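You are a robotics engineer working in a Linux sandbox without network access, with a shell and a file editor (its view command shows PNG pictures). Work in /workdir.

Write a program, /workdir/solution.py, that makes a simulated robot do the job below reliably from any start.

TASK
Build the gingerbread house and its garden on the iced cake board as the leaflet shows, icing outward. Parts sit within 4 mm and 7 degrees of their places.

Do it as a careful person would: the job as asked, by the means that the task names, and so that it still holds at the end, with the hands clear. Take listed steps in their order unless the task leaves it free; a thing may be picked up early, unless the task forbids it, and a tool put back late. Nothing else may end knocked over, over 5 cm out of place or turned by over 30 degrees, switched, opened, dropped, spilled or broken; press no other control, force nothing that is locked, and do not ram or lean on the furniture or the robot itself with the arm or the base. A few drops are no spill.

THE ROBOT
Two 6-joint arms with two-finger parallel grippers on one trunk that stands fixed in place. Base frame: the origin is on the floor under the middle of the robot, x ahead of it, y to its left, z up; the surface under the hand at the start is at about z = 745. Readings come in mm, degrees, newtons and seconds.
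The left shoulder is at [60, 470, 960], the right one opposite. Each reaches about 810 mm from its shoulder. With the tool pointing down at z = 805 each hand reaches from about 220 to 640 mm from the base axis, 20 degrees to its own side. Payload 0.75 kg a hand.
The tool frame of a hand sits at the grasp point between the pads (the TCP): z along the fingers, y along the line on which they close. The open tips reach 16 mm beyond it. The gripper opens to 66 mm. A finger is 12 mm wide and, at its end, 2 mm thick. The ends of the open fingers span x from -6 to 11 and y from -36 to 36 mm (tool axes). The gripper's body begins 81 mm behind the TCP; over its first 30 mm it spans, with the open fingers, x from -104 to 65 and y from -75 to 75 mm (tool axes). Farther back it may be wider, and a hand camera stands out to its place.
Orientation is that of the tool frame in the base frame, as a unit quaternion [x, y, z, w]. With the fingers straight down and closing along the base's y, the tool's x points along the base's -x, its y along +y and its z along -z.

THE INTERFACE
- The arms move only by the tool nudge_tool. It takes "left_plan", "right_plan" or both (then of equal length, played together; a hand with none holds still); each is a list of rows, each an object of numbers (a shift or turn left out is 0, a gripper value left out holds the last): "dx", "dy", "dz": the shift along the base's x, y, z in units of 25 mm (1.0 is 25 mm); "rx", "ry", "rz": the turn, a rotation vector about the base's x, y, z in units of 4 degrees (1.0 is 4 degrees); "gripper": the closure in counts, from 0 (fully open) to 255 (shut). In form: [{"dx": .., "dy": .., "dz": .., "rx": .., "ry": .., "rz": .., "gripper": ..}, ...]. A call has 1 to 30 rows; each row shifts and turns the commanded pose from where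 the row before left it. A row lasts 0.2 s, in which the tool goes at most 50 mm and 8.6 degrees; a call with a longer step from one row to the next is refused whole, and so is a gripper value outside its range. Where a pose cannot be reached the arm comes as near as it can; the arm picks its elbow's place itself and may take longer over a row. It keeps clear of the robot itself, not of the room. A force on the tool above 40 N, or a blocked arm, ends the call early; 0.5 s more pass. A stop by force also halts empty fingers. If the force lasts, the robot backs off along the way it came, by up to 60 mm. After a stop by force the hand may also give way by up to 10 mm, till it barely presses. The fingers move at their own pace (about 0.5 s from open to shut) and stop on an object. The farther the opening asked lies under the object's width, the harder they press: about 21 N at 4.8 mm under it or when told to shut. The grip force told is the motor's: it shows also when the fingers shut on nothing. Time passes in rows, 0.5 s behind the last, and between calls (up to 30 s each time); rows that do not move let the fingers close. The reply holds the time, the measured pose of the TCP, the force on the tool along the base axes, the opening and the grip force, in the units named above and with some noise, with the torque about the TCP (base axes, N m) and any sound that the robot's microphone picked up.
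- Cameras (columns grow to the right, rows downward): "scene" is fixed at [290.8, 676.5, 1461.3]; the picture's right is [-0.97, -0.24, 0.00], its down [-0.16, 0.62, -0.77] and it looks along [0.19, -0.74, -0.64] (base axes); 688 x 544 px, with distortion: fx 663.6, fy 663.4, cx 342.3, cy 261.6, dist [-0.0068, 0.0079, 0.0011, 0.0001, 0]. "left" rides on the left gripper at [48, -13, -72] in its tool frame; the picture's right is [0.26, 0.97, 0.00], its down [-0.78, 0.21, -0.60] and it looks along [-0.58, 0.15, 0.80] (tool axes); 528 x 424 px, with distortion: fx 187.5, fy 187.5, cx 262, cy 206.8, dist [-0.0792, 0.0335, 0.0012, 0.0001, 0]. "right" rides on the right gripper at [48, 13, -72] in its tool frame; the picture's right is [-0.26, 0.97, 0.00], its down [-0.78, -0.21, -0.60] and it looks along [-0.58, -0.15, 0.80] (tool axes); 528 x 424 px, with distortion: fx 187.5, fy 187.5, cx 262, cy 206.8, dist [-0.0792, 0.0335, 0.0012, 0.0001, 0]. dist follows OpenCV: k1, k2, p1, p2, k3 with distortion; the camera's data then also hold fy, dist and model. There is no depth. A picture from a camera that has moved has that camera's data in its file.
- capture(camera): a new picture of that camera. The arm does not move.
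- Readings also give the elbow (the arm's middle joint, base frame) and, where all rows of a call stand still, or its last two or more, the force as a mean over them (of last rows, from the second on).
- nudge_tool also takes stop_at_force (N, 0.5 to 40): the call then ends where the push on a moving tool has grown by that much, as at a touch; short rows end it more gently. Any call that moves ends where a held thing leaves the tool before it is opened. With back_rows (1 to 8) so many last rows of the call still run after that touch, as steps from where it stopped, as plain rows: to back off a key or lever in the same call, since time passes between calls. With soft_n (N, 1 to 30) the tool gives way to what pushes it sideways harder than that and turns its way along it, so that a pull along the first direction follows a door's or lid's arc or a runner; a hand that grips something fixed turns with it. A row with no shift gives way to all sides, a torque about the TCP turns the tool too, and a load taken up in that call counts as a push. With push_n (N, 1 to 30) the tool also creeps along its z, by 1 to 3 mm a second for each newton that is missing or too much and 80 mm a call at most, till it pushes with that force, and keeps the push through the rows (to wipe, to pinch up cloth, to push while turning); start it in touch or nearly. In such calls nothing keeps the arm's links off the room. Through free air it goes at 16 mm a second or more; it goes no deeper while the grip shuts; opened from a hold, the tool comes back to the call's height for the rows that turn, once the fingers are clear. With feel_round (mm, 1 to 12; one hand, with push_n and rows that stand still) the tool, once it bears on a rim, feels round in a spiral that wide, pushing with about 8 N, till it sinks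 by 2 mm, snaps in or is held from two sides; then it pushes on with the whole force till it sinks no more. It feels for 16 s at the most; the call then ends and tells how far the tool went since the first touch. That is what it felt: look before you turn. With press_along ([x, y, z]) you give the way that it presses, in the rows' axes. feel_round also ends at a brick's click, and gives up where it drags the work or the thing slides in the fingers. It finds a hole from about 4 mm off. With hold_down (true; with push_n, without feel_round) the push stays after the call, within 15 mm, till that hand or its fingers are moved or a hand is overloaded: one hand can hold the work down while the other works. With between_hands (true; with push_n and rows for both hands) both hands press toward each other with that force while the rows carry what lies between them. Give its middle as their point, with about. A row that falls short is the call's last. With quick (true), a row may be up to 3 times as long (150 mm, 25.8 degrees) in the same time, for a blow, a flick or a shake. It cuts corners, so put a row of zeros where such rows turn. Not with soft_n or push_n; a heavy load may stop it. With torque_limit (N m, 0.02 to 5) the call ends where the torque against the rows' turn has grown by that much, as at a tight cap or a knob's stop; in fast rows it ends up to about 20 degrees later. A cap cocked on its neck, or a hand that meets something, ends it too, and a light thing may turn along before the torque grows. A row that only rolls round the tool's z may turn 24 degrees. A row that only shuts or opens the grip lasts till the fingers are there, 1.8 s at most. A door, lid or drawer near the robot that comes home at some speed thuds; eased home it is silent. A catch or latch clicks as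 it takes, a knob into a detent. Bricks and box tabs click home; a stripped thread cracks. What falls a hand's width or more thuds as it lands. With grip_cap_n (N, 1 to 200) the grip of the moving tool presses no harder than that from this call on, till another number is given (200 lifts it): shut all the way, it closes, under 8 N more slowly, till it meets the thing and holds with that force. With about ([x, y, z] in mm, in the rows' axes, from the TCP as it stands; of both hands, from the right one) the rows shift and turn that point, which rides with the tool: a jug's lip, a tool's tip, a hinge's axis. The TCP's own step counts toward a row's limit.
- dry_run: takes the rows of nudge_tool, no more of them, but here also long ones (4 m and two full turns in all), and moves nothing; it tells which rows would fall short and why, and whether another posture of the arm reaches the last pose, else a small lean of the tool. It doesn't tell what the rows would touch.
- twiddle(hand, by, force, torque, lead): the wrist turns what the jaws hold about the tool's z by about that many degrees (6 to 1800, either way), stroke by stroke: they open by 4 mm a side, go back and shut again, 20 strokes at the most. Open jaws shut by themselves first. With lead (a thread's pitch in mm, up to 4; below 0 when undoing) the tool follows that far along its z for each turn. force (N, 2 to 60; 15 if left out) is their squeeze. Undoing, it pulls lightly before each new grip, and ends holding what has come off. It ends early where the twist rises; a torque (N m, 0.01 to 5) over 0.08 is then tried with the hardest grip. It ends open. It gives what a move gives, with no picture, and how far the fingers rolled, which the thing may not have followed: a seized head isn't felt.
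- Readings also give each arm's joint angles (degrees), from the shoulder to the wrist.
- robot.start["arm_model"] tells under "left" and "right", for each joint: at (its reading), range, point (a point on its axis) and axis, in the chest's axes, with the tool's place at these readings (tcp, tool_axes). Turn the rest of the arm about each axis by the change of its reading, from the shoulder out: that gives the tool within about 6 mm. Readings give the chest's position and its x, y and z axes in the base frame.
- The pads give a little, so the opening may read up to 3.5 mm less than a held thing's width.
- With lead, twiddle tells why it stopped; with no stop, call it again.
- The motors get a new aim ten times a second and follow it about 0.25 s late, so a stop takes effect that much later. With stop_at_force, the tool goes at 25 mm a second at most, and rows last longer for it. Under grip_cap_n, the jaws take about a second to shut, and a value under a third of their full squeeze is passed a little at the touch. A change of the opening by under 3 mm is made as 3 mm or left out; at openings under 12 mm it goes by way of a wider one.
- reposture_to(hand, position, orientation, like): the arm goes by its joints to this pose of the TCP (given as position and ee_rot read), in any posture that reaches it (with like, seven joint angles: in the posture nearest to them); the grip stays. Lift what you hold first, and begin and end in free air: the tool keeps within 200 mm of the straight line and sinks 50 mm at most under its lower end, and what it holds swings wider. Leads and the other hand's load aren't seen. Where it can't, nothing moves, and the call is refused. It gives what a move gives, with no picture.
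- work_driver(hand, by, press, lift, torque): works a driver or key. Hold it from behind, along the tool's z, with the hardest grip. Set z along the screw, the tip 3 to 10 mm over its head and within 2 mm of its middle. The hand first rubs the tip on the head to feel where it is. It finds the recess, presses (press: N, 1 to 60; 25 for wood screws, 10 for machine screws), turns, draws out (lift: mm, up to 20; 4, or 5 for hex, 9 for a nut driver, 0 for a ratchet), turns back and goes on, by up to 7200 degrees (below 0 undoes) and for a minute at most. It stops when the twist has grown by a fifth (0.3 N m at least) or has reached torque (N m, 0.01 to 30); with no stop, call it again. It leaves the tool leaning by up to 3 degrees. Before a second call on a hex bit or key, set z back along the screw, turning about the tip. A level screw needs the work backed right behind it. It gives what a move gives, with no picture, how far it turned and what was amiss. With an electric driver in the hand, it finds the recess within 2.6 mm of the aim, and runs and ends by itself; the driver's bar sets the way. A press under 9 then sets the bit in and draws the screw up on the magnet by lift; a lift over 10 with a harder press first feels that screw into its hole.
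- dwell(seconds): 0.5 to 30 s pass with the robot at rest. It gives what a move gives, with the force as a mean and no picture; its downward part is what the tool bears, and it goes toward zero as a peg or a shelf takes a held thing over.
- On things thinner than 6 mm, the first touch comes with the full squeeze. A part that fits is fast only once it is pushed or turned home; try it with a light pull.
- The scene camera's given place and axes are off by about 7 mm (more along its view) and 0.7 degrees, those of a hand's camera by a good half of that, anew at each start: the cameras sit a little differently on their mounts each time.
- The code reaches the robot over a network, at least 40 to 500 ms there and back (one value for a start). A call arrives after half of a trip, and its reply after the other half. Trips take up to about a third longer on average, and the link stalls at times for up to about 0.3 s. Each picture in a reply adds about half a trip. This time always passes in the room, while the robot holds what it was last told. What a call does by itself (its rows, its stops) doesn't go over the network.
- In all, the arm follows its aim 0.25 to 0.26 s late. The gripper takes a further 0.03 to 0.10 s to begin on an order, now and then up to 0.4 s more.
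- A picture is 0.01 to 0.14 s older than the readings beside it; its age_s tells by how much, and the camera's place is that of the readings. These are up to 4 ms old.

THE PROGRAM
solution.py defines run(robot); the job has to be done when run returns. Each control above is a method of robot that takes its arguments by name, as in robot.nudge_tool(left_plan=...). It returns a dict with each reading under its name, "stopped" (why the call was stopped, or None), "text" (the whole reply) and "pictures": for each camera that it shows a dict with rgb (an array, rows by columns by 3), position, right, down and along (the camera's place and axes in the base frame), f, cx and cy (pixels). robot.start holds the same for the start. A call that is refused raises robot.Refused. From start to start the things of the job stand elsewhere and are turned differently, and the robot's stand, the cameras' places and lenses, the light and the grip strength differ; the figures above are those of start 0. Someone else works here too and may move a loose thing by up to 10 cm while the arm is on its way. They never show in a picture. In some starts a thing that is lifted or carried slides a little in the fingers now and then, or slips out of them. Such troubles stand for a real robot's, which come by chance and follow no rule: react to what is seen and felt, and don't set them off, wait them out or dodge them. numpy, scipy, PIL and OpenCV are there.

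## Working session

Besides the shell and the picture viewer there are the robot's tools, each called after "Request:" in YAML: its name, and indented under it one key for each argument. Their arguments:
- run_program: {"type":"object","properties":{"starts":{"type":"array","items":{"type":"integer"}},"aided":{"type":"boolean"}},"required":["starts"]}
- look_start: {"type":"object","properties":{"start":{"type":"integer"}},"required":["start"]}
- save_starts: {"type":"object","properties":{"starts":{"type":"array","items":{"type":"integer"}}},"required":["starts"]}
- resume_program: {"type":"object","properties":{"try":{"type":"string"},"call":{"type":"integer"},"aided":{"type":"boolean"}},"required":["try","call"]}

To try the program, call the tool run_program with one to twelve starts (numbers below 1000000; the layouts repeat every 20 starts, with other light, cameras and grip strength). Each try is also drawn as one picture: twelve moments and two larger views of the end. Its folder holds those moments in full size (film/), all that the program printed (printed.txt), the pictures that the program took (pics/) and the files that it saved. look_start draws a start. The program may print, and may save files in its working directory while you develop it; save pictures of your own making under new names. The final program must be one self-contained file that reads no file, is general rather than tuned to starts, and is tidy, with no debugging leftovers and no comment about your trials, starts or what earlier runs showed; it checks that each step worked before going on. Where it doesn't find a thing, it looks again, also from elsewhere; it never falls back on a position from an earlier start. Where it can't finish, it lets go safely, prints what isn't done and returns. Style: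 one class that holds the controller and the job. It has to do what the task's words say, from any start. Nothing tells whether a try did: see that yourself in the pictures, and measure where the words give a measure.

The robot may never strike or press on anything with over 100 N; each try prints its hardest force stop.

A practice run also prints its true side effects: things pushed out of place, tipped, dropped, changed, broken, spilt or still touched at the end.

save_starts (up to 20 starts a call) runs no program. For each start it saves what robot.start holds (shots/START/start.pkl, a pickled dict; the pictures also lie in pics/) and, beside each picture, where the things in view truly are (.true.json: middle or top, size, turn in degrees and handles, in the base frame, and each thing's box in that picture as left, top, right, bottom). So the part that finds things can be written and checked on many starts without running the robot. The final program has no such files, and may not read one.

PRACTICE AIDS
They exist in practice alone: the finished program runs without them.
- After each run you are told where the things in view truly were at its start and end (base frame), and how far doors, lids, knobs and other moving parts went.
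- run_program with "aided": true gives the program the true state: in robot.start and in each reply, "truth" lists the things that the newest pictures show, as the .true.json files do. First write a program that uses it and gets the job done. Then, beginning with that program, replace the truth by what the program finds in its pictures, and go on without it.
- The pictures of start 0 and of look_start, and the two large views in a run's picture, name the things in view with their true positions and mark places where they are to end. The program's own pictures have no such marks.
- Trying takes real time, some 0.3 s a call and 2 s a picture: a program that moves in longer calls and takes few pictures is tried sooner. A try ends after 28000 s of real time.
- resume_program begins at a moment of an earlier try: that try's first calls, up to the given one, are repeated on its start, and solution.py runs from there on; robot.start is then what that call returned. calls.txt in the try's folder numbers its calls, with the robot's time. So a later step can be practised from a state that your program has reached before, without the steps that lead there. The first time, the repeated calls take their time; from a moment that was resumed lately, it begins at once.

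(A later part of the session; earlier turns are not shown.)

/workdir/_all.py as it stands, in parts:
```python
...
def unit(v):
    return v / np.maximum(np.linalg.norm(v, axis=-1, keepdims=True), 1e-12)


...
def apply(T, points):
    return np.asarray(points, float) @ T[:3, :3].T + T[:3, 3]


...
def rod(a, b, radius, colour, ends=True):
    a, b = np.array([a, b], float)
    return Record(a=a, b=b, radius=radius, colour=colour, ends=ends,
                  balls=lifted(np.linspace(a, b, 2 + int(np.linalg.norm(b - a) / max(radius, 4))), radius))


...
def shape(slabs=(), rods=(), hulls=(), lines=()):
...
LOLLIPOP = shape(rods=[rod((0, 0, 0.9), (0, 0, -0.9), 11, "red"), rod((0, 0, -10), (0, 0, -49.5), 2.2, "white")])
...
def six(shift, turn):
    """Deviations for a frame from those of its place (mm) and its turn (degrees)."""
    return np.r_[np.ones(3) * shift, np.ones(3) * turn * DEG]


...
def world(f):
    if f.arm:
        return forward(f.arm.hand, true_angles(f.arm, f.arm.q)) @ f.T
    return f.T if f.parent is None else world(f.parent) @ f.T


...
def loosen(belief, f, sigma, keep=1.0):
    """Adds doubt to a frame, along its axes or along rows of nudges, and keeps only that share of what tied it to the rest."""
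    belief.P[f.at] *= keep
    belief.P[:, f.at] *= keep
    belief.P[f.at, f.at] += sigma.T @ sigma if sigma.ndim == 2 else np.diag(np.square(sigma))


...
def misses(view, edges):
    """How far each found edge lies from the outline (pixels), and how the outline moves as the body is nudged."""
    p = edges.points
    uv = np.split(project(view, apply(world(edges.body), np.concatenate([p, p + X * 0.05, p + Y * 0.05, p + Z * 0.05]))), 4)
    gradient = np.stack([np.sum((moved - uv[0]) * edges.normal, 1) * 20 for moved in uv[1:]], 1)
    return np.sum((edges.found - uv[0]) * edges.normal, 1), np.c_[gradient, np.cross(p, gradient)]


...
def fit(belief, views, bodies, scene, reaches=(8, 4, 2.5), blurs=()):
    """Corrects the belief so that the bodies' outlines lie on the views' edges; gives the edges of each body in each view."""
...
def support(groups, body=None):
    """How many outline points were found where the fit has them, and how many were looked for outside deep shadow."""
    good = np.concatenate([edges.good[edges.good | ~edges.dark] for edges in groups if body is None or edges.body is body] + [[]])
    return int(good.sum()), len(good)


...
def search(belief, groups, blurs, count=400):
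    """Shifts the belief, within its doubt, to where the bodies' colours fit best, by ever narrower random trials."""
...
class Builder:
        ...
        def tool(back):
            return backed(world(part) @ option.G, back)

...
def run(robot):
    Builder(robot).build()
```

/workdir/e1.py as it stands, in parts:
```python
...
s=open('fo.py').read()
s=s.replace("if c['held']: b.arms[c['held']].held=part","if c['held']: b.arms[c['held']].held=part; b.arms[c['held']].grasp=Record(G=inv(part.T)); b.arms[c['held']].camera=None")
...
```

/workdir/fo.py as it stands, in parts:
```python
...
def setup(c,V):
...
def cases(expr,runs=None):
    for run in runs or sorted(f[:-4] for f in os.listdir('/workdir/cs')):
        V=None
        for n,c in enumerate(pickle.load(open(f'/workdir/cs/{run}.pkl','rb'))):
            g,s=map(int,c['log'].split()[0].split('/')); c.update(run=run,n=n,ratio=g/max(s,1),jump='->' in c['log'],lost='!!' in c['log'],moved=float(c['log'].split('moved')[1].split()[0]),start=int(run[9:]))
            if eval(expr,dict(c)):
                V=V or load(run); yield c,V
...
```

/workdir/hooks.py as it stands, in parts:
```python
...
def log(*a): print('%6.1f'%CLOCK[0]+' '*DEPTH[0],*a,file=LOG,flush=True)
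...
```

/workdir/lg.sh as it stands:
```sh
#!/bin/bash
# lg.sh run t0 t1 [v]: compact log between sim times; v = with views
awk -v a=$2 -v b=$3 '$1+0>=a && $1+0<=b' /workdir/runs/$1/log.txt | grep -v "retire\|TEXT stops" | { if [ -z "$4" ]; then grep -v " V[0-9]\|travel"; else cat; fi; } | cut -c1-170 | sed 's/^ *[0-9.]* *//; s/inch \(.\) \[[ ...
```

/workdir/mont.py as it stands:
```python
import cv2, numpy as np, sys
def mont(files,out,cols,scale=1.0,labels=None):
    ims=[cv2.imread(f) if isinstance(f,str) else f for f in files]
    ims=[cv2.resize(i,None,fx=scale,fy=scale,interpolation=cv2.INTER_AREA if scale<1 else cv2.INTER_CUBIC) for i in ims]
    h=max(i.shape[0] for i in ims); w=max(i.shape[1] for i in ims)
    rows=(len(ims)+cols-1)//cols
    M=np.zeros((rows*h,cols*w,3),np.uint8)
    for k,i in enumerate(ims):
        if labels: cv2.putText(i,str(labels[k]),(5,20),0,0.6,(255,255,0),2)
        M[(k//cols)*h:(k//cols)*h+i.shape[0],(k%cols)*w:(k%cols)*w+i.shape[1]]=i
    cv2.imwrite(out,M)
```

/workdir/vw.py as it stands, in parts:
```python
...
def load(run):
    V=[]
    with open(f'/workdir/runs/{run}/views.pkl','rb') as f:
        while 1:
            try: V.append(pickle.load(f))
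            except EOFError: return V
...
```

View /workdir/v/o.png

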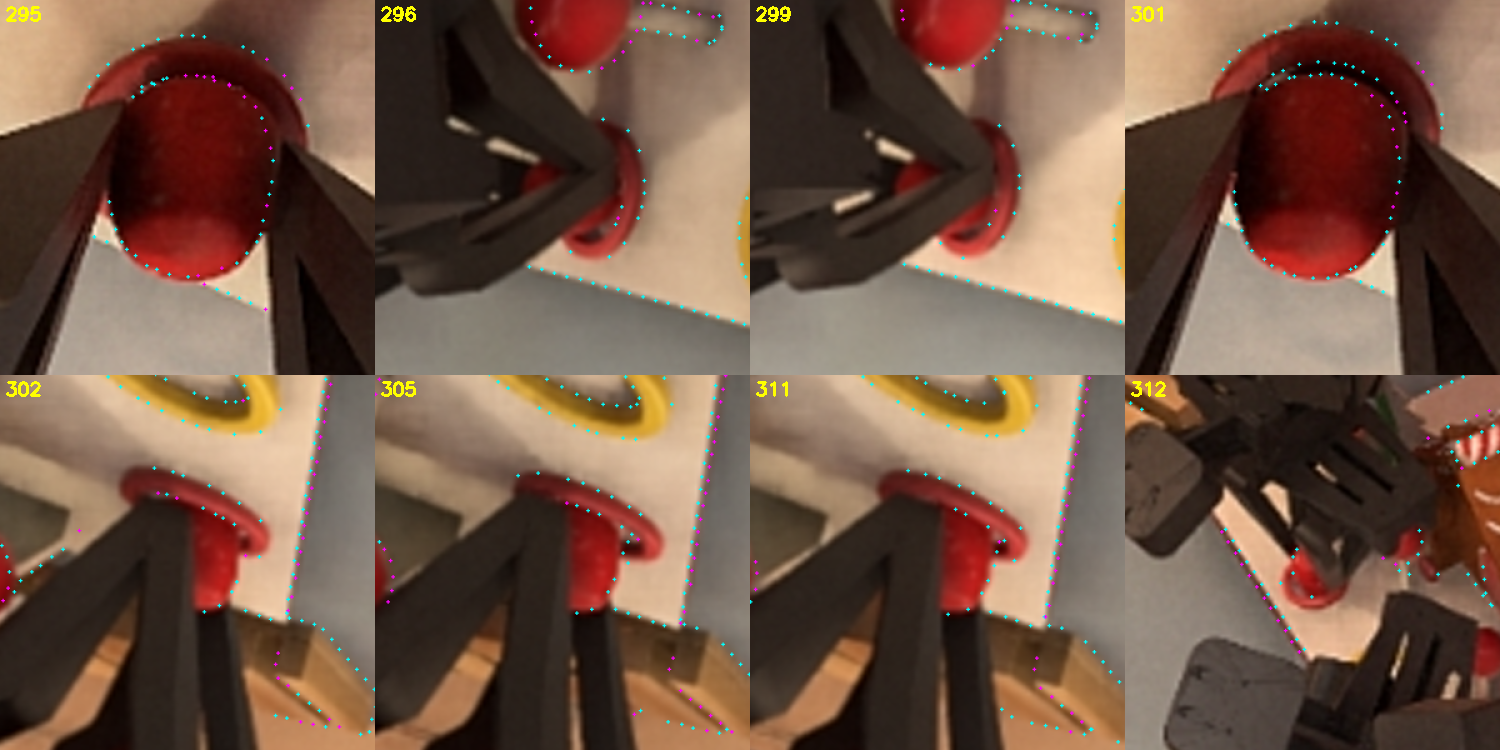

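```bash
cd /workdir && sed -n 1,99p src/bb_parts.py | grep -n -i -A7 "gumdrop\|ring\|LOLLIPOP =" | head -70; grep -n "def lying_poses" -A16 src/*.py; sed -n 172,204p src/f_plan.py; for r in 018 019 020; do for d in runs/${r}_start*; do awk '/put .* gumdrop/{p=1; printf "\n%s ", substr(FILENAME,6,11)} /plan|overlook/{p=0} p&&/SIGHT/{gsub(/[()]/,""); printf "%s/%.1f ", $4, sqrt($7*$7+$8*$8)} p&&/gap [lr] 31/{printf "| "}' $d/log.txt; done; done | awk 'NF>5 || /\| [2-9]/'
```

```text
25:# The board's frame is the middle of its top, with the rings toward -y. A cookie stands on its origin with x along its
26-# foot and its icing toward -y. A sweet's axis is its z.
27-BOARD_TOP = 758.5
28-GRIP = 16  # newtons that a cookie bears well
29-UPRIGHT = pose(R=rot(X * 90 * DEG))
30-
31-
32-def board_shape():
--
67:def gumdrop(colour):
68-    return shape(hulls=[lathe([(11.4, 0), (11.6, 8), (9.7, 18), (7.2, 21.2), (3, 23)], colour)])
69-
70-
71-TIERS = [(30, 0), (30, 5.5), (17.3, 27.8), (23.4, 27.8), (12.1, 46.5), (16.3, 46.5)]
72-PANEL_SLOTS, TREE_SLOTS = (np.arange(6) - 2.5) * 52, (np.arange(4) - 1.5) * 50
73-BOARD = board_shape()
74-BEADS = shape(rods=BOARD.rods)
--
83:LOLLIPOP = shape(rods=[rod((0, 0, 0.9), (0, 0, -0.9), 11, "red"), rod((0, 0, -10), (0, 0, -49.5), 2.2, "white")])
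84-PANEL_RACK, TREE_RACK = holder(110, 296, 26, PANEL_SLOTS), holder(70, 186, 17, TREE_SLOTS)
85-CANDY_BOARD = shape([slab(rectangle(-45, 45, -125, 125), 0, 14.3, "wood")])
86-LEAFLET = shape([slab(rectangle(-212, 212, 0, 300), -2, 2, "white", T=pose(R=rot(X * 60 * DEG)))])
87-
88-
89-def on_board(x, y, yaw=0, z=0):
90-    return flat(x, y, yaw * DEG, z)
src/e_find.py:84:def lying_poses(form):
src/e_find.py-85-    """The poses in which a thing rests on a level top."""
src/e_find.py-86-    if form is LOLLIPOP:
src/e_find.py-87-        return [pose(Z * 11, rot(X * 79.9 * DEG))]
src/e_find.py-88-    if form is STICK:
src/e_find.py-89-        return [shifted(UPRIGHT, Z * 6)]
src/e_find.py-90-    if any(form is kind.form for kind in KINDS.values()) and form.slabs:
src/e_find.py-91-        return [pose()] + [pose(Z * 3.5, rot(X * side * 90 * DEG)) @ pose(-form.middle) for side in (-1, 1)]
src/e_find.py-92-    return [pose(-Z * form.box[0, 2].round())]
src/e_find.py-93-
src/e_find.py-94-

def direct_options(take, give, things, limit=np.inf):
    """The cheapest pair of options found that take and give a part with one grasp, or None."""
    cost, best = take.cost + give.cost, None
    by_end = [families(cost, np.broadcast_to(end.tools, give.tools.shape), give.grasps.lever) for end in (give, take)]
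    for family in itertools.chain(*[itertools.islice(each, 60) for each in by_end]):
        for turn, g in family:
            if cost[turn, g] < limit - 0.1 and np.isfinite(clearance_cost(take, 0, g, things)):
                total = cost[turn, g] + clearance_cost(take, 0, g, things) + clearance_cost(give, turn, g, things)
                if total < limit:
                    limit, best = total, [option(take, 0, g, 0), option(give, turn, g, total)]
    return best


def cost_of(plan):
    return plan[-1].cost if plan else np.inf


def cheapest(plans):
    return min(plans, key=cost_of, default=None)


def others_built(board, name, place):
    """The parts that are in their places when one goes into its own as the last of its step."""
    steps = STEPS[:[step for step, _ in STEPS].index(name) + 1]
    return [solid(KINDS[step].form, board @ other) for step, places in steps for other in places if other is not place]


def remoteness(hand, T):
    """Roughly what it costs a hand that a pose lies beyond its reach from straight above."""
    return max(np.linalg.norm((T[:3, 3] - SHOULDER[hand])[:2]) - 580, 0) / 45


018_start24 26.1/1.9 27.9/1.0 -0.4/1.1 | -0.8/0.9 
018_start24 27.0/0.4 7.8/4.1 4.0/2.0 0.7/0.4 | -0.7/0.8 
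018_start30 31.0/4.2 31.0/4.6 2.0/1.1 | -2.2/4.3 
018_start30 28.1/2.1 4.1/2.3 2.4/2.7 | 2.9/1.5 2.8/1.1 3.3/1.0 
018_start36 29.3/0.5 2.8/1.1 0.1/0.6 | 2.1/2.7 
018_start36 28.8/1.1 30.2/1.3 -3.0/2.4 | 1.3/1.6 
018_start39 28.6/1.5 2.5/0.8 | -0.1/1.3 -0.4/2.4 -0.2/2.1 
019_start47 28.1/0.9 3.1/0.9 6.0/6.1 0.7/1.5 | -0.3/0.1 
019_start53 29.8/1.4 30.7/0.8 0.8/0.8 | 0.4/1.7 
019_start53 29.8/1.4 29.8/1.6 -1.1/0.5 | -0.8/0.9 
020_start68 26.9/2.7 27.7/2.7 0.5/1.7 | 0.5/1.7 
020_start71 30.2/4.1 3.4/0.6 5.1/2.9 3.5/0.9 3.4/0.8 3.9/0.3 4.4/0.4 4.6/2.8 3.9/1.5 4.1/1.1 
020_start73 28.6/0.9 2.7/1.0 | 2.7/0.9 
```

```bash
cd /workdir && sed -n 32,50p src/bb_parts.py; ./lg.sh 020_start74 235 330 | cut -c1-260; ./lg.sh 020_start73 240 300 | cut -c1-260;  ./lg.sh 020_start73 1470 1800 | cut -c1-230
```

```text
def board_shape():
    rods = []
    for s, t in itertools.product((-1, 1), (-1, 1)):
        rods.append(rod((s * 46 + t * 6.95, 3.3, 3), (s * 46 + t * 6.95, 60.7, 3), 3.6, "pink"))
        rods.append(rod((s * 46 - 4.9, 32 + t * 64.9, 2.8), (s * 46 + 4.9, 32 + t * 64.9, 2.8), 3.5, "pink"))
        rods.append(rod((s * 115 + t * 33.5, -25, 2.2), (s * 115 + t * 33.5, -15, 2.2), 3.4, "green"))
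        rods += [rod((s * 115 + t * 14.2, y, 2.2), (s * 115 + t * 24.9, y, 2.2), 3.4, "green") for y in (-26.9, -13.1)]
    for x, colour in ((-70, "pink"), (0, "yellow"), (70, "green")):
        rods += [rod(a, b, 2.65, colour, False) for a, b in zip(*loop_edges([lifted(circle(x, -84, 15.4, 14), 2.6)]))]
    return shape([slab(rectangle(-155, 155, -108, 108), TABLE - BOARD_TOP, 0, "icing", side="rim")], rods,
                 lines=[mark(circle(x, -48, 2.4), 0, "hole") for x in (-40, 40)])


def cookie(half, colour, holes=(), patches=()):
    return shape([slab(mirrored(half), -3.5, 3.5, colour, holes, UPRIGHT)],
                 lines=[mark(patch, 4, patch_colour, UPRIGHT) for patch, patch_colour in patches])


def slot(x, mouth, end, chamfer=2.0):
gr 6.7 n2 [-0. 0.8 0.2] 0.4deg; gr 30.2 n4 [-0.5 0.7 -0.5] 0.3deg; 
gap r 0 -> 21.6 grip 16.3
gr 34.0 n4 [0.1 -0.6 -0.1] 0.5deg; 
FOLLOW 29/37 moved 0.7 1.2deg
#167 set_down lollipop right
STOPPED stopped in row 9 (right hand): the held thing left the tool; the commanded pose is now the measured one
TEXT stopped in row 9 (right hand): the held thing left the tool; the commanded pose is now the measured one
SETBACK0 the right arm was stopped: stopped in row 9 (right hand): the held thing left the tool; the commanded pose is now the measured one
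(prepare took 78.6s cpu)
PRINT Setback: the right arm was stopped: stopped in row 9 (right hand): the held thing left the tool; the commanded pose is now the measured one.
#169 prepare
#169 plan lollipop [-40. -48. 41.]
#169 plan lollipop [40. -48. 41.]
#169 plan red gumdrop [-70. -84. 0.]
(plan took 5.3s cpu)
PLAN r@[-0. 0. 12.] tilt 24 depth 16 r@[-0. 0. 12.] tilt 24 depth 16 cost 1.8 stopover at [559.6 -179.9 745. ]
#169 pick red gumdrop right
gap r 31.0 -> 31.0 grip 0.1
gr 7.7 n2 [0.8 1.1 1.8] 0.5deg; gr 31.2 n4 [-0.4 -0.4 -0.2] 1.0deg; 
gap r 0 -> 22.1 grip 6.4
gr 34.0 n4 [0.9 0. 2. ] 0.6deg; 
FOLLOW 11/11 moved 0.9 0.3deg
#188 set_down red gumdrop right
FOLLOW 7/7 moved 0.1 0.2deg
gr 31.3 n4 [-0.3 -0.1 -0.2] 0.7deg; ir [-0.2 0.3 1.5]; 
gap r 31.0 -> 30.0 grip 0.1
gr 32.0 n4 [0.4 0.1 0.7] 0.4deg; 
#205 plan red gumdrop [-70. -84. 0.]
(plan took 3.1s cpu)
#205 plan yellow gumdrop [0. -84. 0.]
(plan took 5.0s cpu)
#205 plan green gumdrop [70. -84. 0.]
(plan took 8.5s cpu)
PLAN r@[0. -0. 12.] tilt 34 depth 16 r@[0. -0. 12.] tilt 34 depth 16 cost 2.6 stopover at [373.1 133.8 745. ]
#205 pick green gumdrop right
gr 6.1 n2 [-0.6 -0.4 -0.2] 0.6deg; gr 30.0 n4 [-0.6 -1.1 0.3] 0.4deg; gr 1.3 n1 [1.8 -0.3 1.1] 0.5deg; gr 2.1 n1 [-0.7 -0. -0.1] 0.7deg; 
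gap r 0 -> 0.0 grip 2.7
gap r 31.0 -> 31.1 grip 0.1
gr 32.0 n4 [-0.2 -0.1 0.1] 0.2deg; 
SETBACK0 the fingers missed the red gumdrop
(prepare took 52.7s cpu)
PRINT Setback: the fingers missed the red gumdrop.
#136 prepare
#136 plan lollipop [-40. -48. 41.]
#136 plan lollipop [40. -48. 41.]
#136 plan red gumdrop [-70. -84. 0.]
#136 plan yellow gumdrop [0. -84. 0.]
(plan took 6.5s cpu)
PLAN r@[-0. -0. 12.] tilt 11 depth 16 r@[-0. -0. 12.] tilt 11 depth 16 cost 3.1 stopover at [309.4 -250.4 745. ]
#136 pick yellow gumdrop right
gr 4.1 n2 [0.8 0. 0.5] 0.3deg; gr 30.7 n4 [-0.5 -0.1 -0.1] 0.8deg; 
gap r 0 -> 22.4 grip 4.1
gl 2.6 n1 [-0.2 0.1 0.7] 0.6deg; h11.4 (0.7 0.3); h9.8 (-0.1 0.9); h9.9 (-1.3 1.8); 
FOLLOW 37/42 moved 0.3 0.2deg
S h 10.6 top 10.6 (-2.4 2.3) ang 0.7 doubt 1.1 ERR [0.5 -1.1 -0.7]
h16.3 (-2.2 2.7); gl 3.0 n1 [-0.2 -0.6 0.5] 0.5deg; h11.4 (1.0 -0.2); h10.6 (-1.1 1.2); 
FOLLOW 37/42 moved 0.2 0.3deg
S h 10.7 top 10.7 (-2.3 1.6) ang 0.3 doubt 1.1 ERR [1.2 -1.2 -0.5]
h15.7 (-2.1 1.7); gl 3.1 n1 [-0.1 -0.9 0.5] 0.7deg; h11.6 (0.8 0.0); h10.4 (-1.2 1.1); 
FOLLOW 35/42 moved 0.0 0.1deg
S h 10.7 top 10.7 (-2.2 1.4) ang 0.3 doubt 1.1 ERR [1.4 -1.4 -0.5]
h15.4 (-2.3 1.4); gl 2.7 n1 [-0.8 -0.6 0.1] 0.9deg; h12.0 (0.7 0.1); h10.3 (-0.2 0.8); h10.3 (-1.5 1.4); 
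FOLLOW 36/42 moved 0.1 0.4deg
S h 10.7 top 10.7 (-2.6 1.7) ang 0.4 doubt 1.1 ERR [1.1 -1.1 -0.5]
h15.0 (-2.0 2.0); gl 3.3 n2 [-0.6 -0.5 0.2] 0.9deg; h11.6 (0.9 -0.0); h10.4 (-0.1 1.5); 
FOLLOW 37/41 moved 0.2 0.2deg
S h 10.7 top 10.7 (-1.6 1.9) ang 0.2 doubt 1.1 ERR [1. -1.1 -0.5]
h15.4 (-1.0 2.1); gl 2.6 n1 [-0.7 0.1 0.4] 0.3deg; h10.8 (0.5 0.4); h10.2 (-1.1 1.2); 
#983 watch right
FOLLOW 32/39 moved 1.0 0.5deg
S h 12.2 top 12.2 (-2.2 0.8) ang 0.2 doubt 1.2 ERR [1.4 -2.3 0. ]
#988 watch right
FOLLOW 41/48 moved 0.7 1.1deg
S h 12.8 top 12.8 (-2.3 0.8) ang 0.8 doubt 1.2 ERR [1.1 -1.8 -0.4]
h16.9 (-2.0 1.2); gl 3.2 n2 [-0.2 -0.6 -1.2] 0.3deg; h13.0 (0.8 0.3); h11.1 (0.6 0.4); h10.9 (-1.0 1.3); 
FOLLOW 39/46 moved 0.3 0.3deg
S h 10.9 top 10.9 (-1.9 1.8) ang 0.9 doubt 1.2 ERR [0.8 -1.8 -0.3]
h15.9 (-1.6 1.9); gl 1.9 n1 [-0.2 0.3 -0.1] 0.3deg; h10.7 (0.5 -0.3); h10.7 (-0.5 1.4); 
FOLLOW 39/46 moved 0.1 0.2deg
S h 10.9 top 10.9 (-1.5 1.5) ang 0.7 doubt 1.2 ERR [1. -2. -0.3]
h16.5 (-1.6 1.6); gl 2.8 n1 [-0.5 0.6 -0.3] 0.4deg; h11.5 (1.0 0.0); h10.5 (0.5 0.5); 
FOLLOW 40/49 moved 0.1 0.1deg
S h 11.2 top 11.2 (-1.1 1.0) ang 0.4 doubt 1.2 ERR [1.3 -1.4 -1. ]
h17.3 (-1.4 1.4); gl 3.1 n1 [-0.2 0.1 0.7] 0.8deg; h13.4 (0.9 0.3); h10.5 (1.0 -0.1); h10.4 (-0.5 0.4); 
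FOLLOW 41/49 moved 0.1 0.1deg
S h 10.7 top 10.7 (-1.8 1.0) ang 1.1 doubt 1.1 ERR [0.8 -1.7 -0.5]
h15.1 (-1.4 1.3); gl 1.9 n1 [0.3 0.2 -1.1] 0.2deg; h10.5 (0.6 -0.7); h10.5 (0.1 0.9); 
FOLLOW 43/50 moved 0.3 0.4deg
S h 11.0 top 11.0 (-1.3 0.5) ang 0.3 doubt 1.1 ERR [1.1 -1.8 -0.2]
h16.2 (-1.0 0.6); gl 2.2 n1 [0.1 -0.3 0.5] 0.4deg; h11.7 (0.8 -0.5); h10.9 (-0.2 0.3); 
SETBACK1 the lollipop does not go in
PRINT Setback: the lollipop does not go in.
gl 23.3 n4 [0.5 1.1 -1. ] 0.4deg; 
#1045 plan lollipop [-40. -48. 41.]
PLAN held l@[0. -1. -1.] tilt 80 depth 16 cost 1.7 
#1045 put lollipop left
FOLLOW 26/33 moved 0.6 0.6deg
#1048 watch right
FOLLOW 57/82 ->3 67/79 moved 0.2 0.3deg
S h 33.6 top 33.6 (0.0 0.2) ang 0.9 doubt 0.6 ERR [0.8 -1.4 -0.6]
gl 19.5 n3 [-0.5 -0.6 0.3] 0.6deg; gl 0.8 n1 [0.5 -0.3 -0.1] 0.4deg; h10.6 (-0.4 -0.0); h10.4 (-0.6 1.2); 
FOLLOW 47/52 moved 0.4 0.7deg
S h 10.8 top 10.8 (-1.9 1.7) ang 0.7 doubt 0.9 ERR [0.9 -1.8 -0.4]
h15.4 (-1.2 1.6); gl 1.6 n1 [0.5 0.6 -0.7] 0.5deg; h10.7 (0.9 0.6); h10.5 (-0.4 1.6); 
FOLLOW 47/53 moved 0.2 0.6deg
S h 11.0 top 11.0 (-1.6 1.4) ang 1.2 doubt 1.0 ERR [1. -1.4 -0.2]
h16.8 (-1.2 1.7); gl 2.0 n1 [-0.4 0.5 0. ] 1.0deg; gl 0.7 n1 [-0.3 0.6 0.4] 1.2deg; h13.4 (-0.1 0.8); h10.6 (-0.2 1.2); h10.7 (-0.5 1.1); 
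FOLLOW 41/54 moved 0.0 0.2deg
S h 11.1 top 11.1 (-1.6 1.4) ang 1.2 doubt 1.0 ERR [0.6 -1.4 -0.1]
h16.5 (-1.7 1.6); gl 2.7 n1 [-0.2 0.2 -0.9] 0.9deg; h11.5 (0.5 0.2); h10.7 (0.1 0.6); 
FOLLOW 49/57 moved 0.1 0.4deg
S h 10.9 top 10.9 (-1.0 0.9) ang 1.0 doubt 0.9 ERR [1.5 -1.8 -0.3]
h16.0 (-1.1 1.3); gl 2.0 n1 [-0.3 0.5 0.2] 1.0deg; gl 0.6 n1 [-0.4 0.5 0.2] 1.0deg; h12.3 (0.8 -0.3); h10.8 (0.3 -0.4); h10.7 (-0.4 0.5); 
FOLLOW 45/54 moved 0.1 0.3deg
S h 11.1 top 11.1 (-1.6 0.5) ang 0.8 doubt 1.0 ERR [1.5 -1.8 -0.1]
h16.2 (-1.2 0.4); gl 2.5 n1 [0.3 0. -0.1] 0.8deg; h12.0 (1.6 -0.7); h10.9 (-0.5 0.4); 
#1103 watch right
FOLLOW 24/30 moved 0.5 0.2deg
S h 12.1 top 12.1 (-1.9 0.2) ang 0.5 doubt 1.2 ERR [1.4 -2.8 -0.1]
#1107 watch right
FOLLOW 42/51 moved 0.8 0.8deg
S h 13.0 top 13.0 (-2.1 0.7) ang 0.7 doubt 1.3 ERR [1.3 -2. -0.2]
h18.2 (-1.9 0.8); gl 3.1 n2 [0.1 0.3 -0.8] 1.1deg; gl 0.9 n1 [-0.5 0.2 0.3] 1.1deg; h15.2 (0.3 0.2); h12.0 (0.0 0.5); h10.7 (-1.1 0.9); h10.6 (-1.3 1.0); 
FOLLOW 38/50 ->3 44/50 moved 0.2 0.4deg
S h 11.0 top 11.0 (-2.1 1.3) ang 0.9 doubt 1.3 ERR [1.3 -2.1 -0.2]
h16.8 (-2.8 1.9); gl 4.3 n2 [1.2 -0.3 0.4] 1.1deg; h14.7 (0.3 1.6); 
FOLLOW 44/52 moved 0.1 0.3deg
S h 15.2 top 15.2 (-0.8 1.6) ang 0.5 doubt 1.3 ERR [0.9 -2. -1. ]
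h19.7 (-0.8 2.1); gl 2.7 n1 [-0.5 -0.5 0.4] 0.2deg; h16.3 (0.1 -0.1); h12.1 (1.1 -0.5); h10.7 (0.6 -0.3); h10.5 (-0.2 0.2); 
FOLLOW 37/54 ->3 40/51 moved 0.1 0.1deg
S h 10.9 top 10.9 (-1.2 0.9) ang 0.4 doubt 1.3 ERR [1.4 -2.5 -0.3]
h14.8 (-0.9 1.1); gl 2.1 n1 [-0.7 0.5 0.2] 0.7deg; h11.0 (1.0 -0.1); h10.7 (-1.0 0.3); 
FOLLOW 38/51 moved 0.3 0.2deg
S h 11.1 top 11.1 (-2.1 0.7) ang 0.7 doubt 1.3 ERR [1.6 -1.6 -0.1]
h15.2 (-1.7 0.4); gl 1.9 n1 [-0.5 0.3 -1.1] 0.6deg; h11.2 (0.8 -0.3); h11.0 (-0.3 0.5); 
FOLLOW 37/51 ->3 41/51 moved 0.3 0.1deg
S h 11.2 top 11.2 (-1.8 1.3) ang 0.1 doubt 1.3 ERR [0.9 -1.9 -0. ]
h16.3 (-1.7 1.5); gl 3.0 n1 [-0.6 -0.1 1. ] 0.6deg; h12.4 (1.2 -0.3); h11.3 (-1.5 0.5); 
SETBACK2 the lollipop does not go in
PRINT Setback: the lollipop does not go in.
gl 21.2 n4 [0.1 0.6 -0.3] 1.0deg; 
PLAN held l@[0. -0. -1.] tilt 2 depth 16 cost 3.2 stopover at [453.4 62.3 756. ]
#1166 set_down lollipop left
FOLLOW 30/35 moved 0.3 0.4deg
gl 32.2 n4 [-0.7 0.4 0. ] 0.8deg; il [0.3 -0.9 1.9]; 
gap l 31.0 -> 30.4 grip 0.0
gl 32.0 n4 [-0.1 -0.1 0.4] 0.1deg; 
#1187 overlook 
#1189 plan lollipop [-40. -48. 41.]
PLAN l@[0. -0. -0.] tilt 9 depth 16 l@[0. -0. -0.] tilt 76 depth 16 cost 0.8 
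#1189 pick lollipop left
gl 7.2 n2 [-0.4 -1. 0.3] 0.4deg; gl 30.3 n4 [-0.8 -0. -0.3] 0.1deg; 
gap l 0 -> 21.7 grip 16.1
gl 34.0 n4 [1.1 0.4 -0.9] 0.2deg; 
FOLLOW 34/37 moved 0.3 0.4deg
#1207 put lollipop left
```

```bash
cd /workdir && cat > at.py <<'E'
"attempts per put"
import glob,re,sys,collections,numpy as np
R=collections.defaultdict(list)
for d in sorted(sum([glob.glob(f'runs/{r}_start*') for r in sys.argv[1:]],[])):
    cur=None; tilt=None
    for l in open(d+'/log.txt'):
        if 'PLAN' in l: t=re.findall(r'tilt (\d+)',l); tilt=int(t[-1])
        m=re.search(r'#\d+ put (.*) (left|right)',l)
        if m: cur=dict(name=m[1],hand=m[2][0],tilt=tilt,n=0,inch=False,run=d[5:8]+'/'+d[14:],t=l.split()[0]); continue
        if cur:
            if 'inch h' in l: cur['inch']=True
            if 'SIGHT' in l and cur['inch']: cur['n']+=1; cur['inch']=False
            if re.search(r' gap [lr] ',l) or 'SETBACK' in l:
                cur['ok']='SETBACK' not in l; R['gum' if 'gum' in cur['name'] else 'gable' if 'gable' in cur['name'] else cur['name']].append(cur); cur=None
for k,v in R.items():
    print(k,len(v),'hist',sorted(collections.Counter(c['n'] for c in v).items()))
    print('    ',' '.join('%s@%s:%s%d×%d%s'%(c['run'],c['t'].split('.')[0],c['hand'],c['tilt'],c['n'],'' if c['ok'] else '!') for c in v if c['n']>(4 if k in('gable','white tree') else 3)))
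v=R['lollipop']
for lo,hi in((0,30),(30,50),(50,65),(65,100)): a=[c['n'] for c in v if lo<=c['tilt']<hi and c['n']]; print(lo,hi,len(a),np.mean(a) if a else 0,sorted(a))
E
python at.py 018 019 020
```

```text
wall 75 hist [(0, 2), (1, 68), (2, 3), (3, 1), (4, 1)]
     019/57@353:l12×4!
gable 72 hist [(2, 68), (3, 3), (5, 1)]
     018/31@632:l55×5
roof 75 hist [(0, 2), (1, 65), (2, 6), (3, 1), (4, 1)]
     020/76@1093:l45×4
stick 52 hist [(0, 14), (1, 36), (2, 2)]
     
green tree 77 hist [(0, 4), (1, 66), (2, 4), (4, 1), (5, 1), (8, 1)]
     018/39@1100:l46×5 020/79@1291:l47×4! 020/79@1402:l29×8!
white tree 79 hist [(0, 2), (2, 67), (3, 1), (5, 1), (8, 2), (9, 1), (15, 1), (17, 4)]
     018/22@1530:r16×17! 018/22@1991:r20×17! 018/22@2355:r37×17! 018/22@2604:r40×9 018/22@2866:r3×15 018/22@3301:r19×8! 018/22@3518:r26×17! 019/55@1076:r15×5! 020/60@1193:r22×8
lollipop 86 hist [(0, 3), (1, 31), (2, 22), (3, 9), (4, 5), (5, 3), (6, 2), (7, 1), (8, 2), (9, 3), (11, 4), (15, 1)]
     018/21@1474:l35×8 018/24@1966:l38×15 018/25@1587:l58×4 018/26@1411:r61×5 018/30@2023:l68×6 018/31@1383:r47×9 019/47@1024:r42×4 020/60@1425:r45×4 020/61@1985:l58×4 020/62@1223:r48×7 020/66@1600:r73×9 020/66@1804:r58×6! 020/70@2175:l61×5 020/73@1443:l79×11! 020/73@1580:l80×11! 020/73@1794:l76×5 020/73@1905:l50×9 020/76@2031:l67×8 020/79@1955:l57×11 020/79@2114:l68×11! 020/79@2242:l67×4
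gum 99 hist [(1, 94), (2, 2), (3, 2), (9, 1)]
     020/71@1931:l0×9!
0 30 0 0 []
30 50 24 3.0833333333333335 [1, 1, 1, 1, 1, 1, 1, 1, 1, 1, 1, 2, 2, 2, 2, 2, 3, 3, 4, 4, 7, 8, 9, 15]
50 65 37 2.5945945945945947 [1, 1, 1, 1, 1, 1, 1, 1, 1, 1, 1, 1, 1, 2, 2, 2, 2, 2, 2, 2, 2, 2, 2, 2, 2, 3, 3, 3, 3, 3, 4, 4, 5, 5, 6, 9, 11]
65 100 22 4.0 [1, 1, 1, 1, 1, 1, 1, 2, 2, 2, 2, 2, 3, 3, 4, 5, 6, 8, 9, 11, 11, 11]
```

```bash
cd /workdir && cat > t51.py <<'E'
"lollipop touches: believed tip offset at touch vs outcome"
from vw import *
import re
rows=[]; errs=[]
for d in sorted(glob.glob('runs/01[89]_start*')+glob.glob('runs/020_start*')):
    if d[5:] in('018_start24','018_start25','019_start57'): continue
    V=load(d[5:]); cur=False; lastV=None; trail=[]
    for l in open(d+'/log.txt'):
        m=re.search(r'#\d+ put (.*) (left|right)',l)
        if m: cur=m[1]=='lollipop'; hand=m[2]; trail=[]; continue
        m=re.match(r'\s*([\d.]+)\s+V(\d+) (\w)',l)
        if m: lastV=V[int(m[2])]
        if not cur: continue
        m=re.search(r'inch h (-?[\d.]+)P? \((\S+) (\S+)\)',l)
        if m: trail.append([float(x) for x in m.groups()])
        if 'SIGHT' in l:
            B=[T for n,T in lastV['bodies'] if n=='board'][0]; tool=lastV['arms'][hand][0]
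            L=min([T for n,T in lastV['bodies'] if n=='lollipop'],key=lambda T:np.linalg.norm(T[:3,3]-tool[:3,3]))
            S=(B[:3,:3] if d[5:8]=='020' else L[:3,:3])[:2,:2]   # seat axes -> world
            fwd=unit(tool[:2,2]); Hf=np.array([fwd,[-fwd[1],fwd[0]]])
            m=re.search(r'SIGHT h (\S+) top \S+ \((\S+) (\S+)\) ang (\S+) doubt (\S+)',l); h,x,y,ang,db=map(float,m.groups())
            e=re.search(r'ERR \[(.*)\]',l)
            if e and h>9 and ang<4: e=np.array(e[1].split(),float); w=S@e[:2]; errs.append([*(B[:2,:2].T@w),*(Hf@w),e[2]])
            t=np.array(trail).reshape(-1,3); t=t[(t[:,0]<12.2)]
            if len(t):
                w=S@t[0,1:]; w2=S@t[-1,1:]
                rows.append([t[:,0].min()<6,*(B[:2,:2].T@w),*(Hf@w),*(Hf@(w2-w)),db,t[0,0]])
            trail=[]
        if re.search(r' gap [lr] ',l) or 'SETBACK' in l: cur=False
rows=np.array(rows); errs=np.array(errs); errs=errs[np.abs(errs).max(1)<4]; np.set_printoptions(precision=2)
print('ERR board xy, hand fwd/side, z: mean',errs.mean(0),'sd',errs.std(0),len(errs))
for ok in(1,0): r=rows[rows[:,0]==ok]; print(ok,len(r),'mean',r[:,1:].mean(0),'sd',r[:,1:].std(0))
for k,nm in((3,'fwd'),(4,'side'),(1,'bx'),(2,'by')):
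    print(nm,[(lo,'%d/%d'%(rows[m,0].sum(),m.sum())) for lo in np.arange(-2.5,2.5,.5) if (m:=(rows[:,k]>=lo)&(rows[:,k]<lo+.5)).sum()])
r=np.hypot(rows[:,3],rows[:,4]); print('r',[(lo,'%d/%d'%(rows[m,0].sum(),m.sum())) for lo in np.arange(0,4,.5) if (m:=(r>=lo)&(r<lo+.5)).sum()])
E
python t51.py | sed 's/np.float64//g'
```

```text
ERR board xy, hand fwd/side, z: mean [ 0.23 -0.6  -0.7  -0.22 -0.06] sd [0.83 1.03 1.04 0.73 0.48] 231
1 68 mean [ 0.05 -0.01 -0.08 -0.06  0.74  0.19  1.19  9.93] sd [0.76 0.95 0.98 0.73 1.05 0.8  0.84 1.25]
0 153 mean [ 0.08  0.09  0.17 -0.05  0.78  0.42  0.87 11.1 ] sd [0.91 0.76 0.68 0.97 0.79 1.   0.37 0.61]
fwd [((-2.5), '0/1'), ((-2.0), '0/1'), ((-1.5), '8/12'), ((-1.0), '13/26'), ((-0.5), '18/49'), ((0.0), '22/80'), ((0.5), '3/35'), ((1.0), '1/11'), ((2.0), '1/3')]
side [((-2.0), '1/6'), ((-1.5), '9/17'), ((-1.0), '9/39'), ((-0.5), '16/59'), ((0.0), '19/41'), ((0.5), '8/29'), ((1.0), '5/17'), ((1.5), '1/7'), ((2.0), '0/2')]
bx [((-2.0), '2/6'), ((-1.5), '4/15'), ((-1.0), '8/29'), ((-0.5), '17/43'), ((0.0), '22/59'), ((0.5), '7/44'), ((1.0), '5/14'), ((1.5), '3/6'), ((2.0), '0/4')]
by [((-2.5), '0/1'), ((-2.0), '1/3'), ((-1.5), '6/14'), ((-1.0), '10/25'), ((-0.5), '20/55'), ((0.0), '22/74'), ((0.5), '5/28'), ((1.0), '1/12'), ((1.5), '0/3'), ((2.0), '1/3')]
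r [((0.0), '21/54'), ((0.5), '21/78'), ((1.0), '15/51'), ((1.5), '8/23'), ((2.0), '1/7'), ((2.5), '0/5'), ((3.0), '1/1')]
```

```bash
cd /workdir && python cases.py $(ls runs | grep ^020) > /dev/null; cat > t52.py <<'E'
from fo import *
import dev
C=[(c,[V[i] for i in c['vs']]) for c,V in cases("name=='lollipop' and held and step=='put' and len(vs)==3 and truth is not None and ratio>.7 and not jump and run[:3]!='018'")]
print(len(C))
for r,rs,half in eval(sys.argv[1]):
    new=shape(rods=[rod((0,0,half),(0,0,-half),r,'red'),rod((0,0,-10),(0,0,-49.5),rs,'white')]); vars(LOLLIPOP).update(vars(new)); E=[];G=[]
    for c,vs in C:
        V=dict(zip(c['vs'],vs)); b,part,views=setup(c,V); T0=world(part)
        if abs(T0[2,2])<.995 or T0[2,3]<808: continue
        loosen(b.belief,part,six(2,2)); gs=fit(b.belief,views,[part],b.scene,(4,2.5,2.5)); T=world(part)
        tool=world(b.arms[c['held']].tool); fwd=unit(tool[:2,2]); Hf=np.array([fwd,[-fwd[1],fwd[0]]])
        e=apply(T,np.array([0,0,-20.]))-c['truth'][0]; 
        ms={}
        for g in gs:
            m=misses(g.view,g)[0]; key='own' if g.view.cam==c['held'] else 'scene' if g.view.cam=='scene' else 'other'
            for col in('red','white'):
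                k=(g.colours==col)&(g.merit>.2)&(np.abs(m)<2)
                if k.sum()>5: ms[key+col]=m[k].mean()*np.linalg.norm(T[:3,3]-g.view.T[:3,3])/g.view.K[0,0]
        E.append([*(Hf@e[:2]),e[2],*(Hf@(T-T0)[:2,3]),*(Hf@(apply(T,Z*-51)-apply(T0,Z*-51))[:2])]+[ms.get(k,np.nan) for k in('ownred','otherred','scenered','ownwhite','otherwhite')]); G.append(support(gs))
    E=np.array(E); E=E[np.abs(E[:,:3]).max(1)<5]; np.set_printoptions(precision=2)
    print(r,rs,half,len(E),'err',E[:,:3].mean(0),'sd',E[:,:3].std(0),'ball moved',E[:,3:5].mean(0),'tip moved',E[:,5:7].mean(0),'edge out mm',np.nanmean(E[:,7:],0),np.sum(G,0))
E
python t52.py "[(11,2.2,.9),(11.3,2.2,.6),(11.5,2.2,.3),(11.5,2.2,.01)]"
```

```text
155
11 2.2 0.9 123 err [-0.9  -0.3  -0.21] sd [0.81 0.6  0.44] ball moved [ 0.11 -0.01] tip moved [-0.17  0.04] edge out mm [0.08 0.23 0.05 0.34 0.18] [11341 13314]
11.3 2.2 0.6 123 err [-0.85 -0.32 -0.21] sd [0.81 0.62 0.44] ball moved [ 0.19 -0.02] tip moved [-0.16 -0.01] edge out mm [0.03 0.12 0.04 0.33 0.18] [11324 13351]
11.5 2.2 0.3 123 err [-0.85 -0.31 -0.2 ] sd [0.77 0.61 0.42] ball moved [ 0.18 -0.  ] tip moved [-0.14 -0.01] edge out mm [ 0.04  0.12 -0.04  0.34  0.17] [11433 13389]
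11.5 2.2 0.01 123 err [-0.96 -0.3  -0.24] sd [0.77 0.64 0.44] ball moved [-0. -0.] tip moved [-0.13  0.  ] edge out mm [0.12 0.23 0.09 0.34 0.19] [11176 13363]
```

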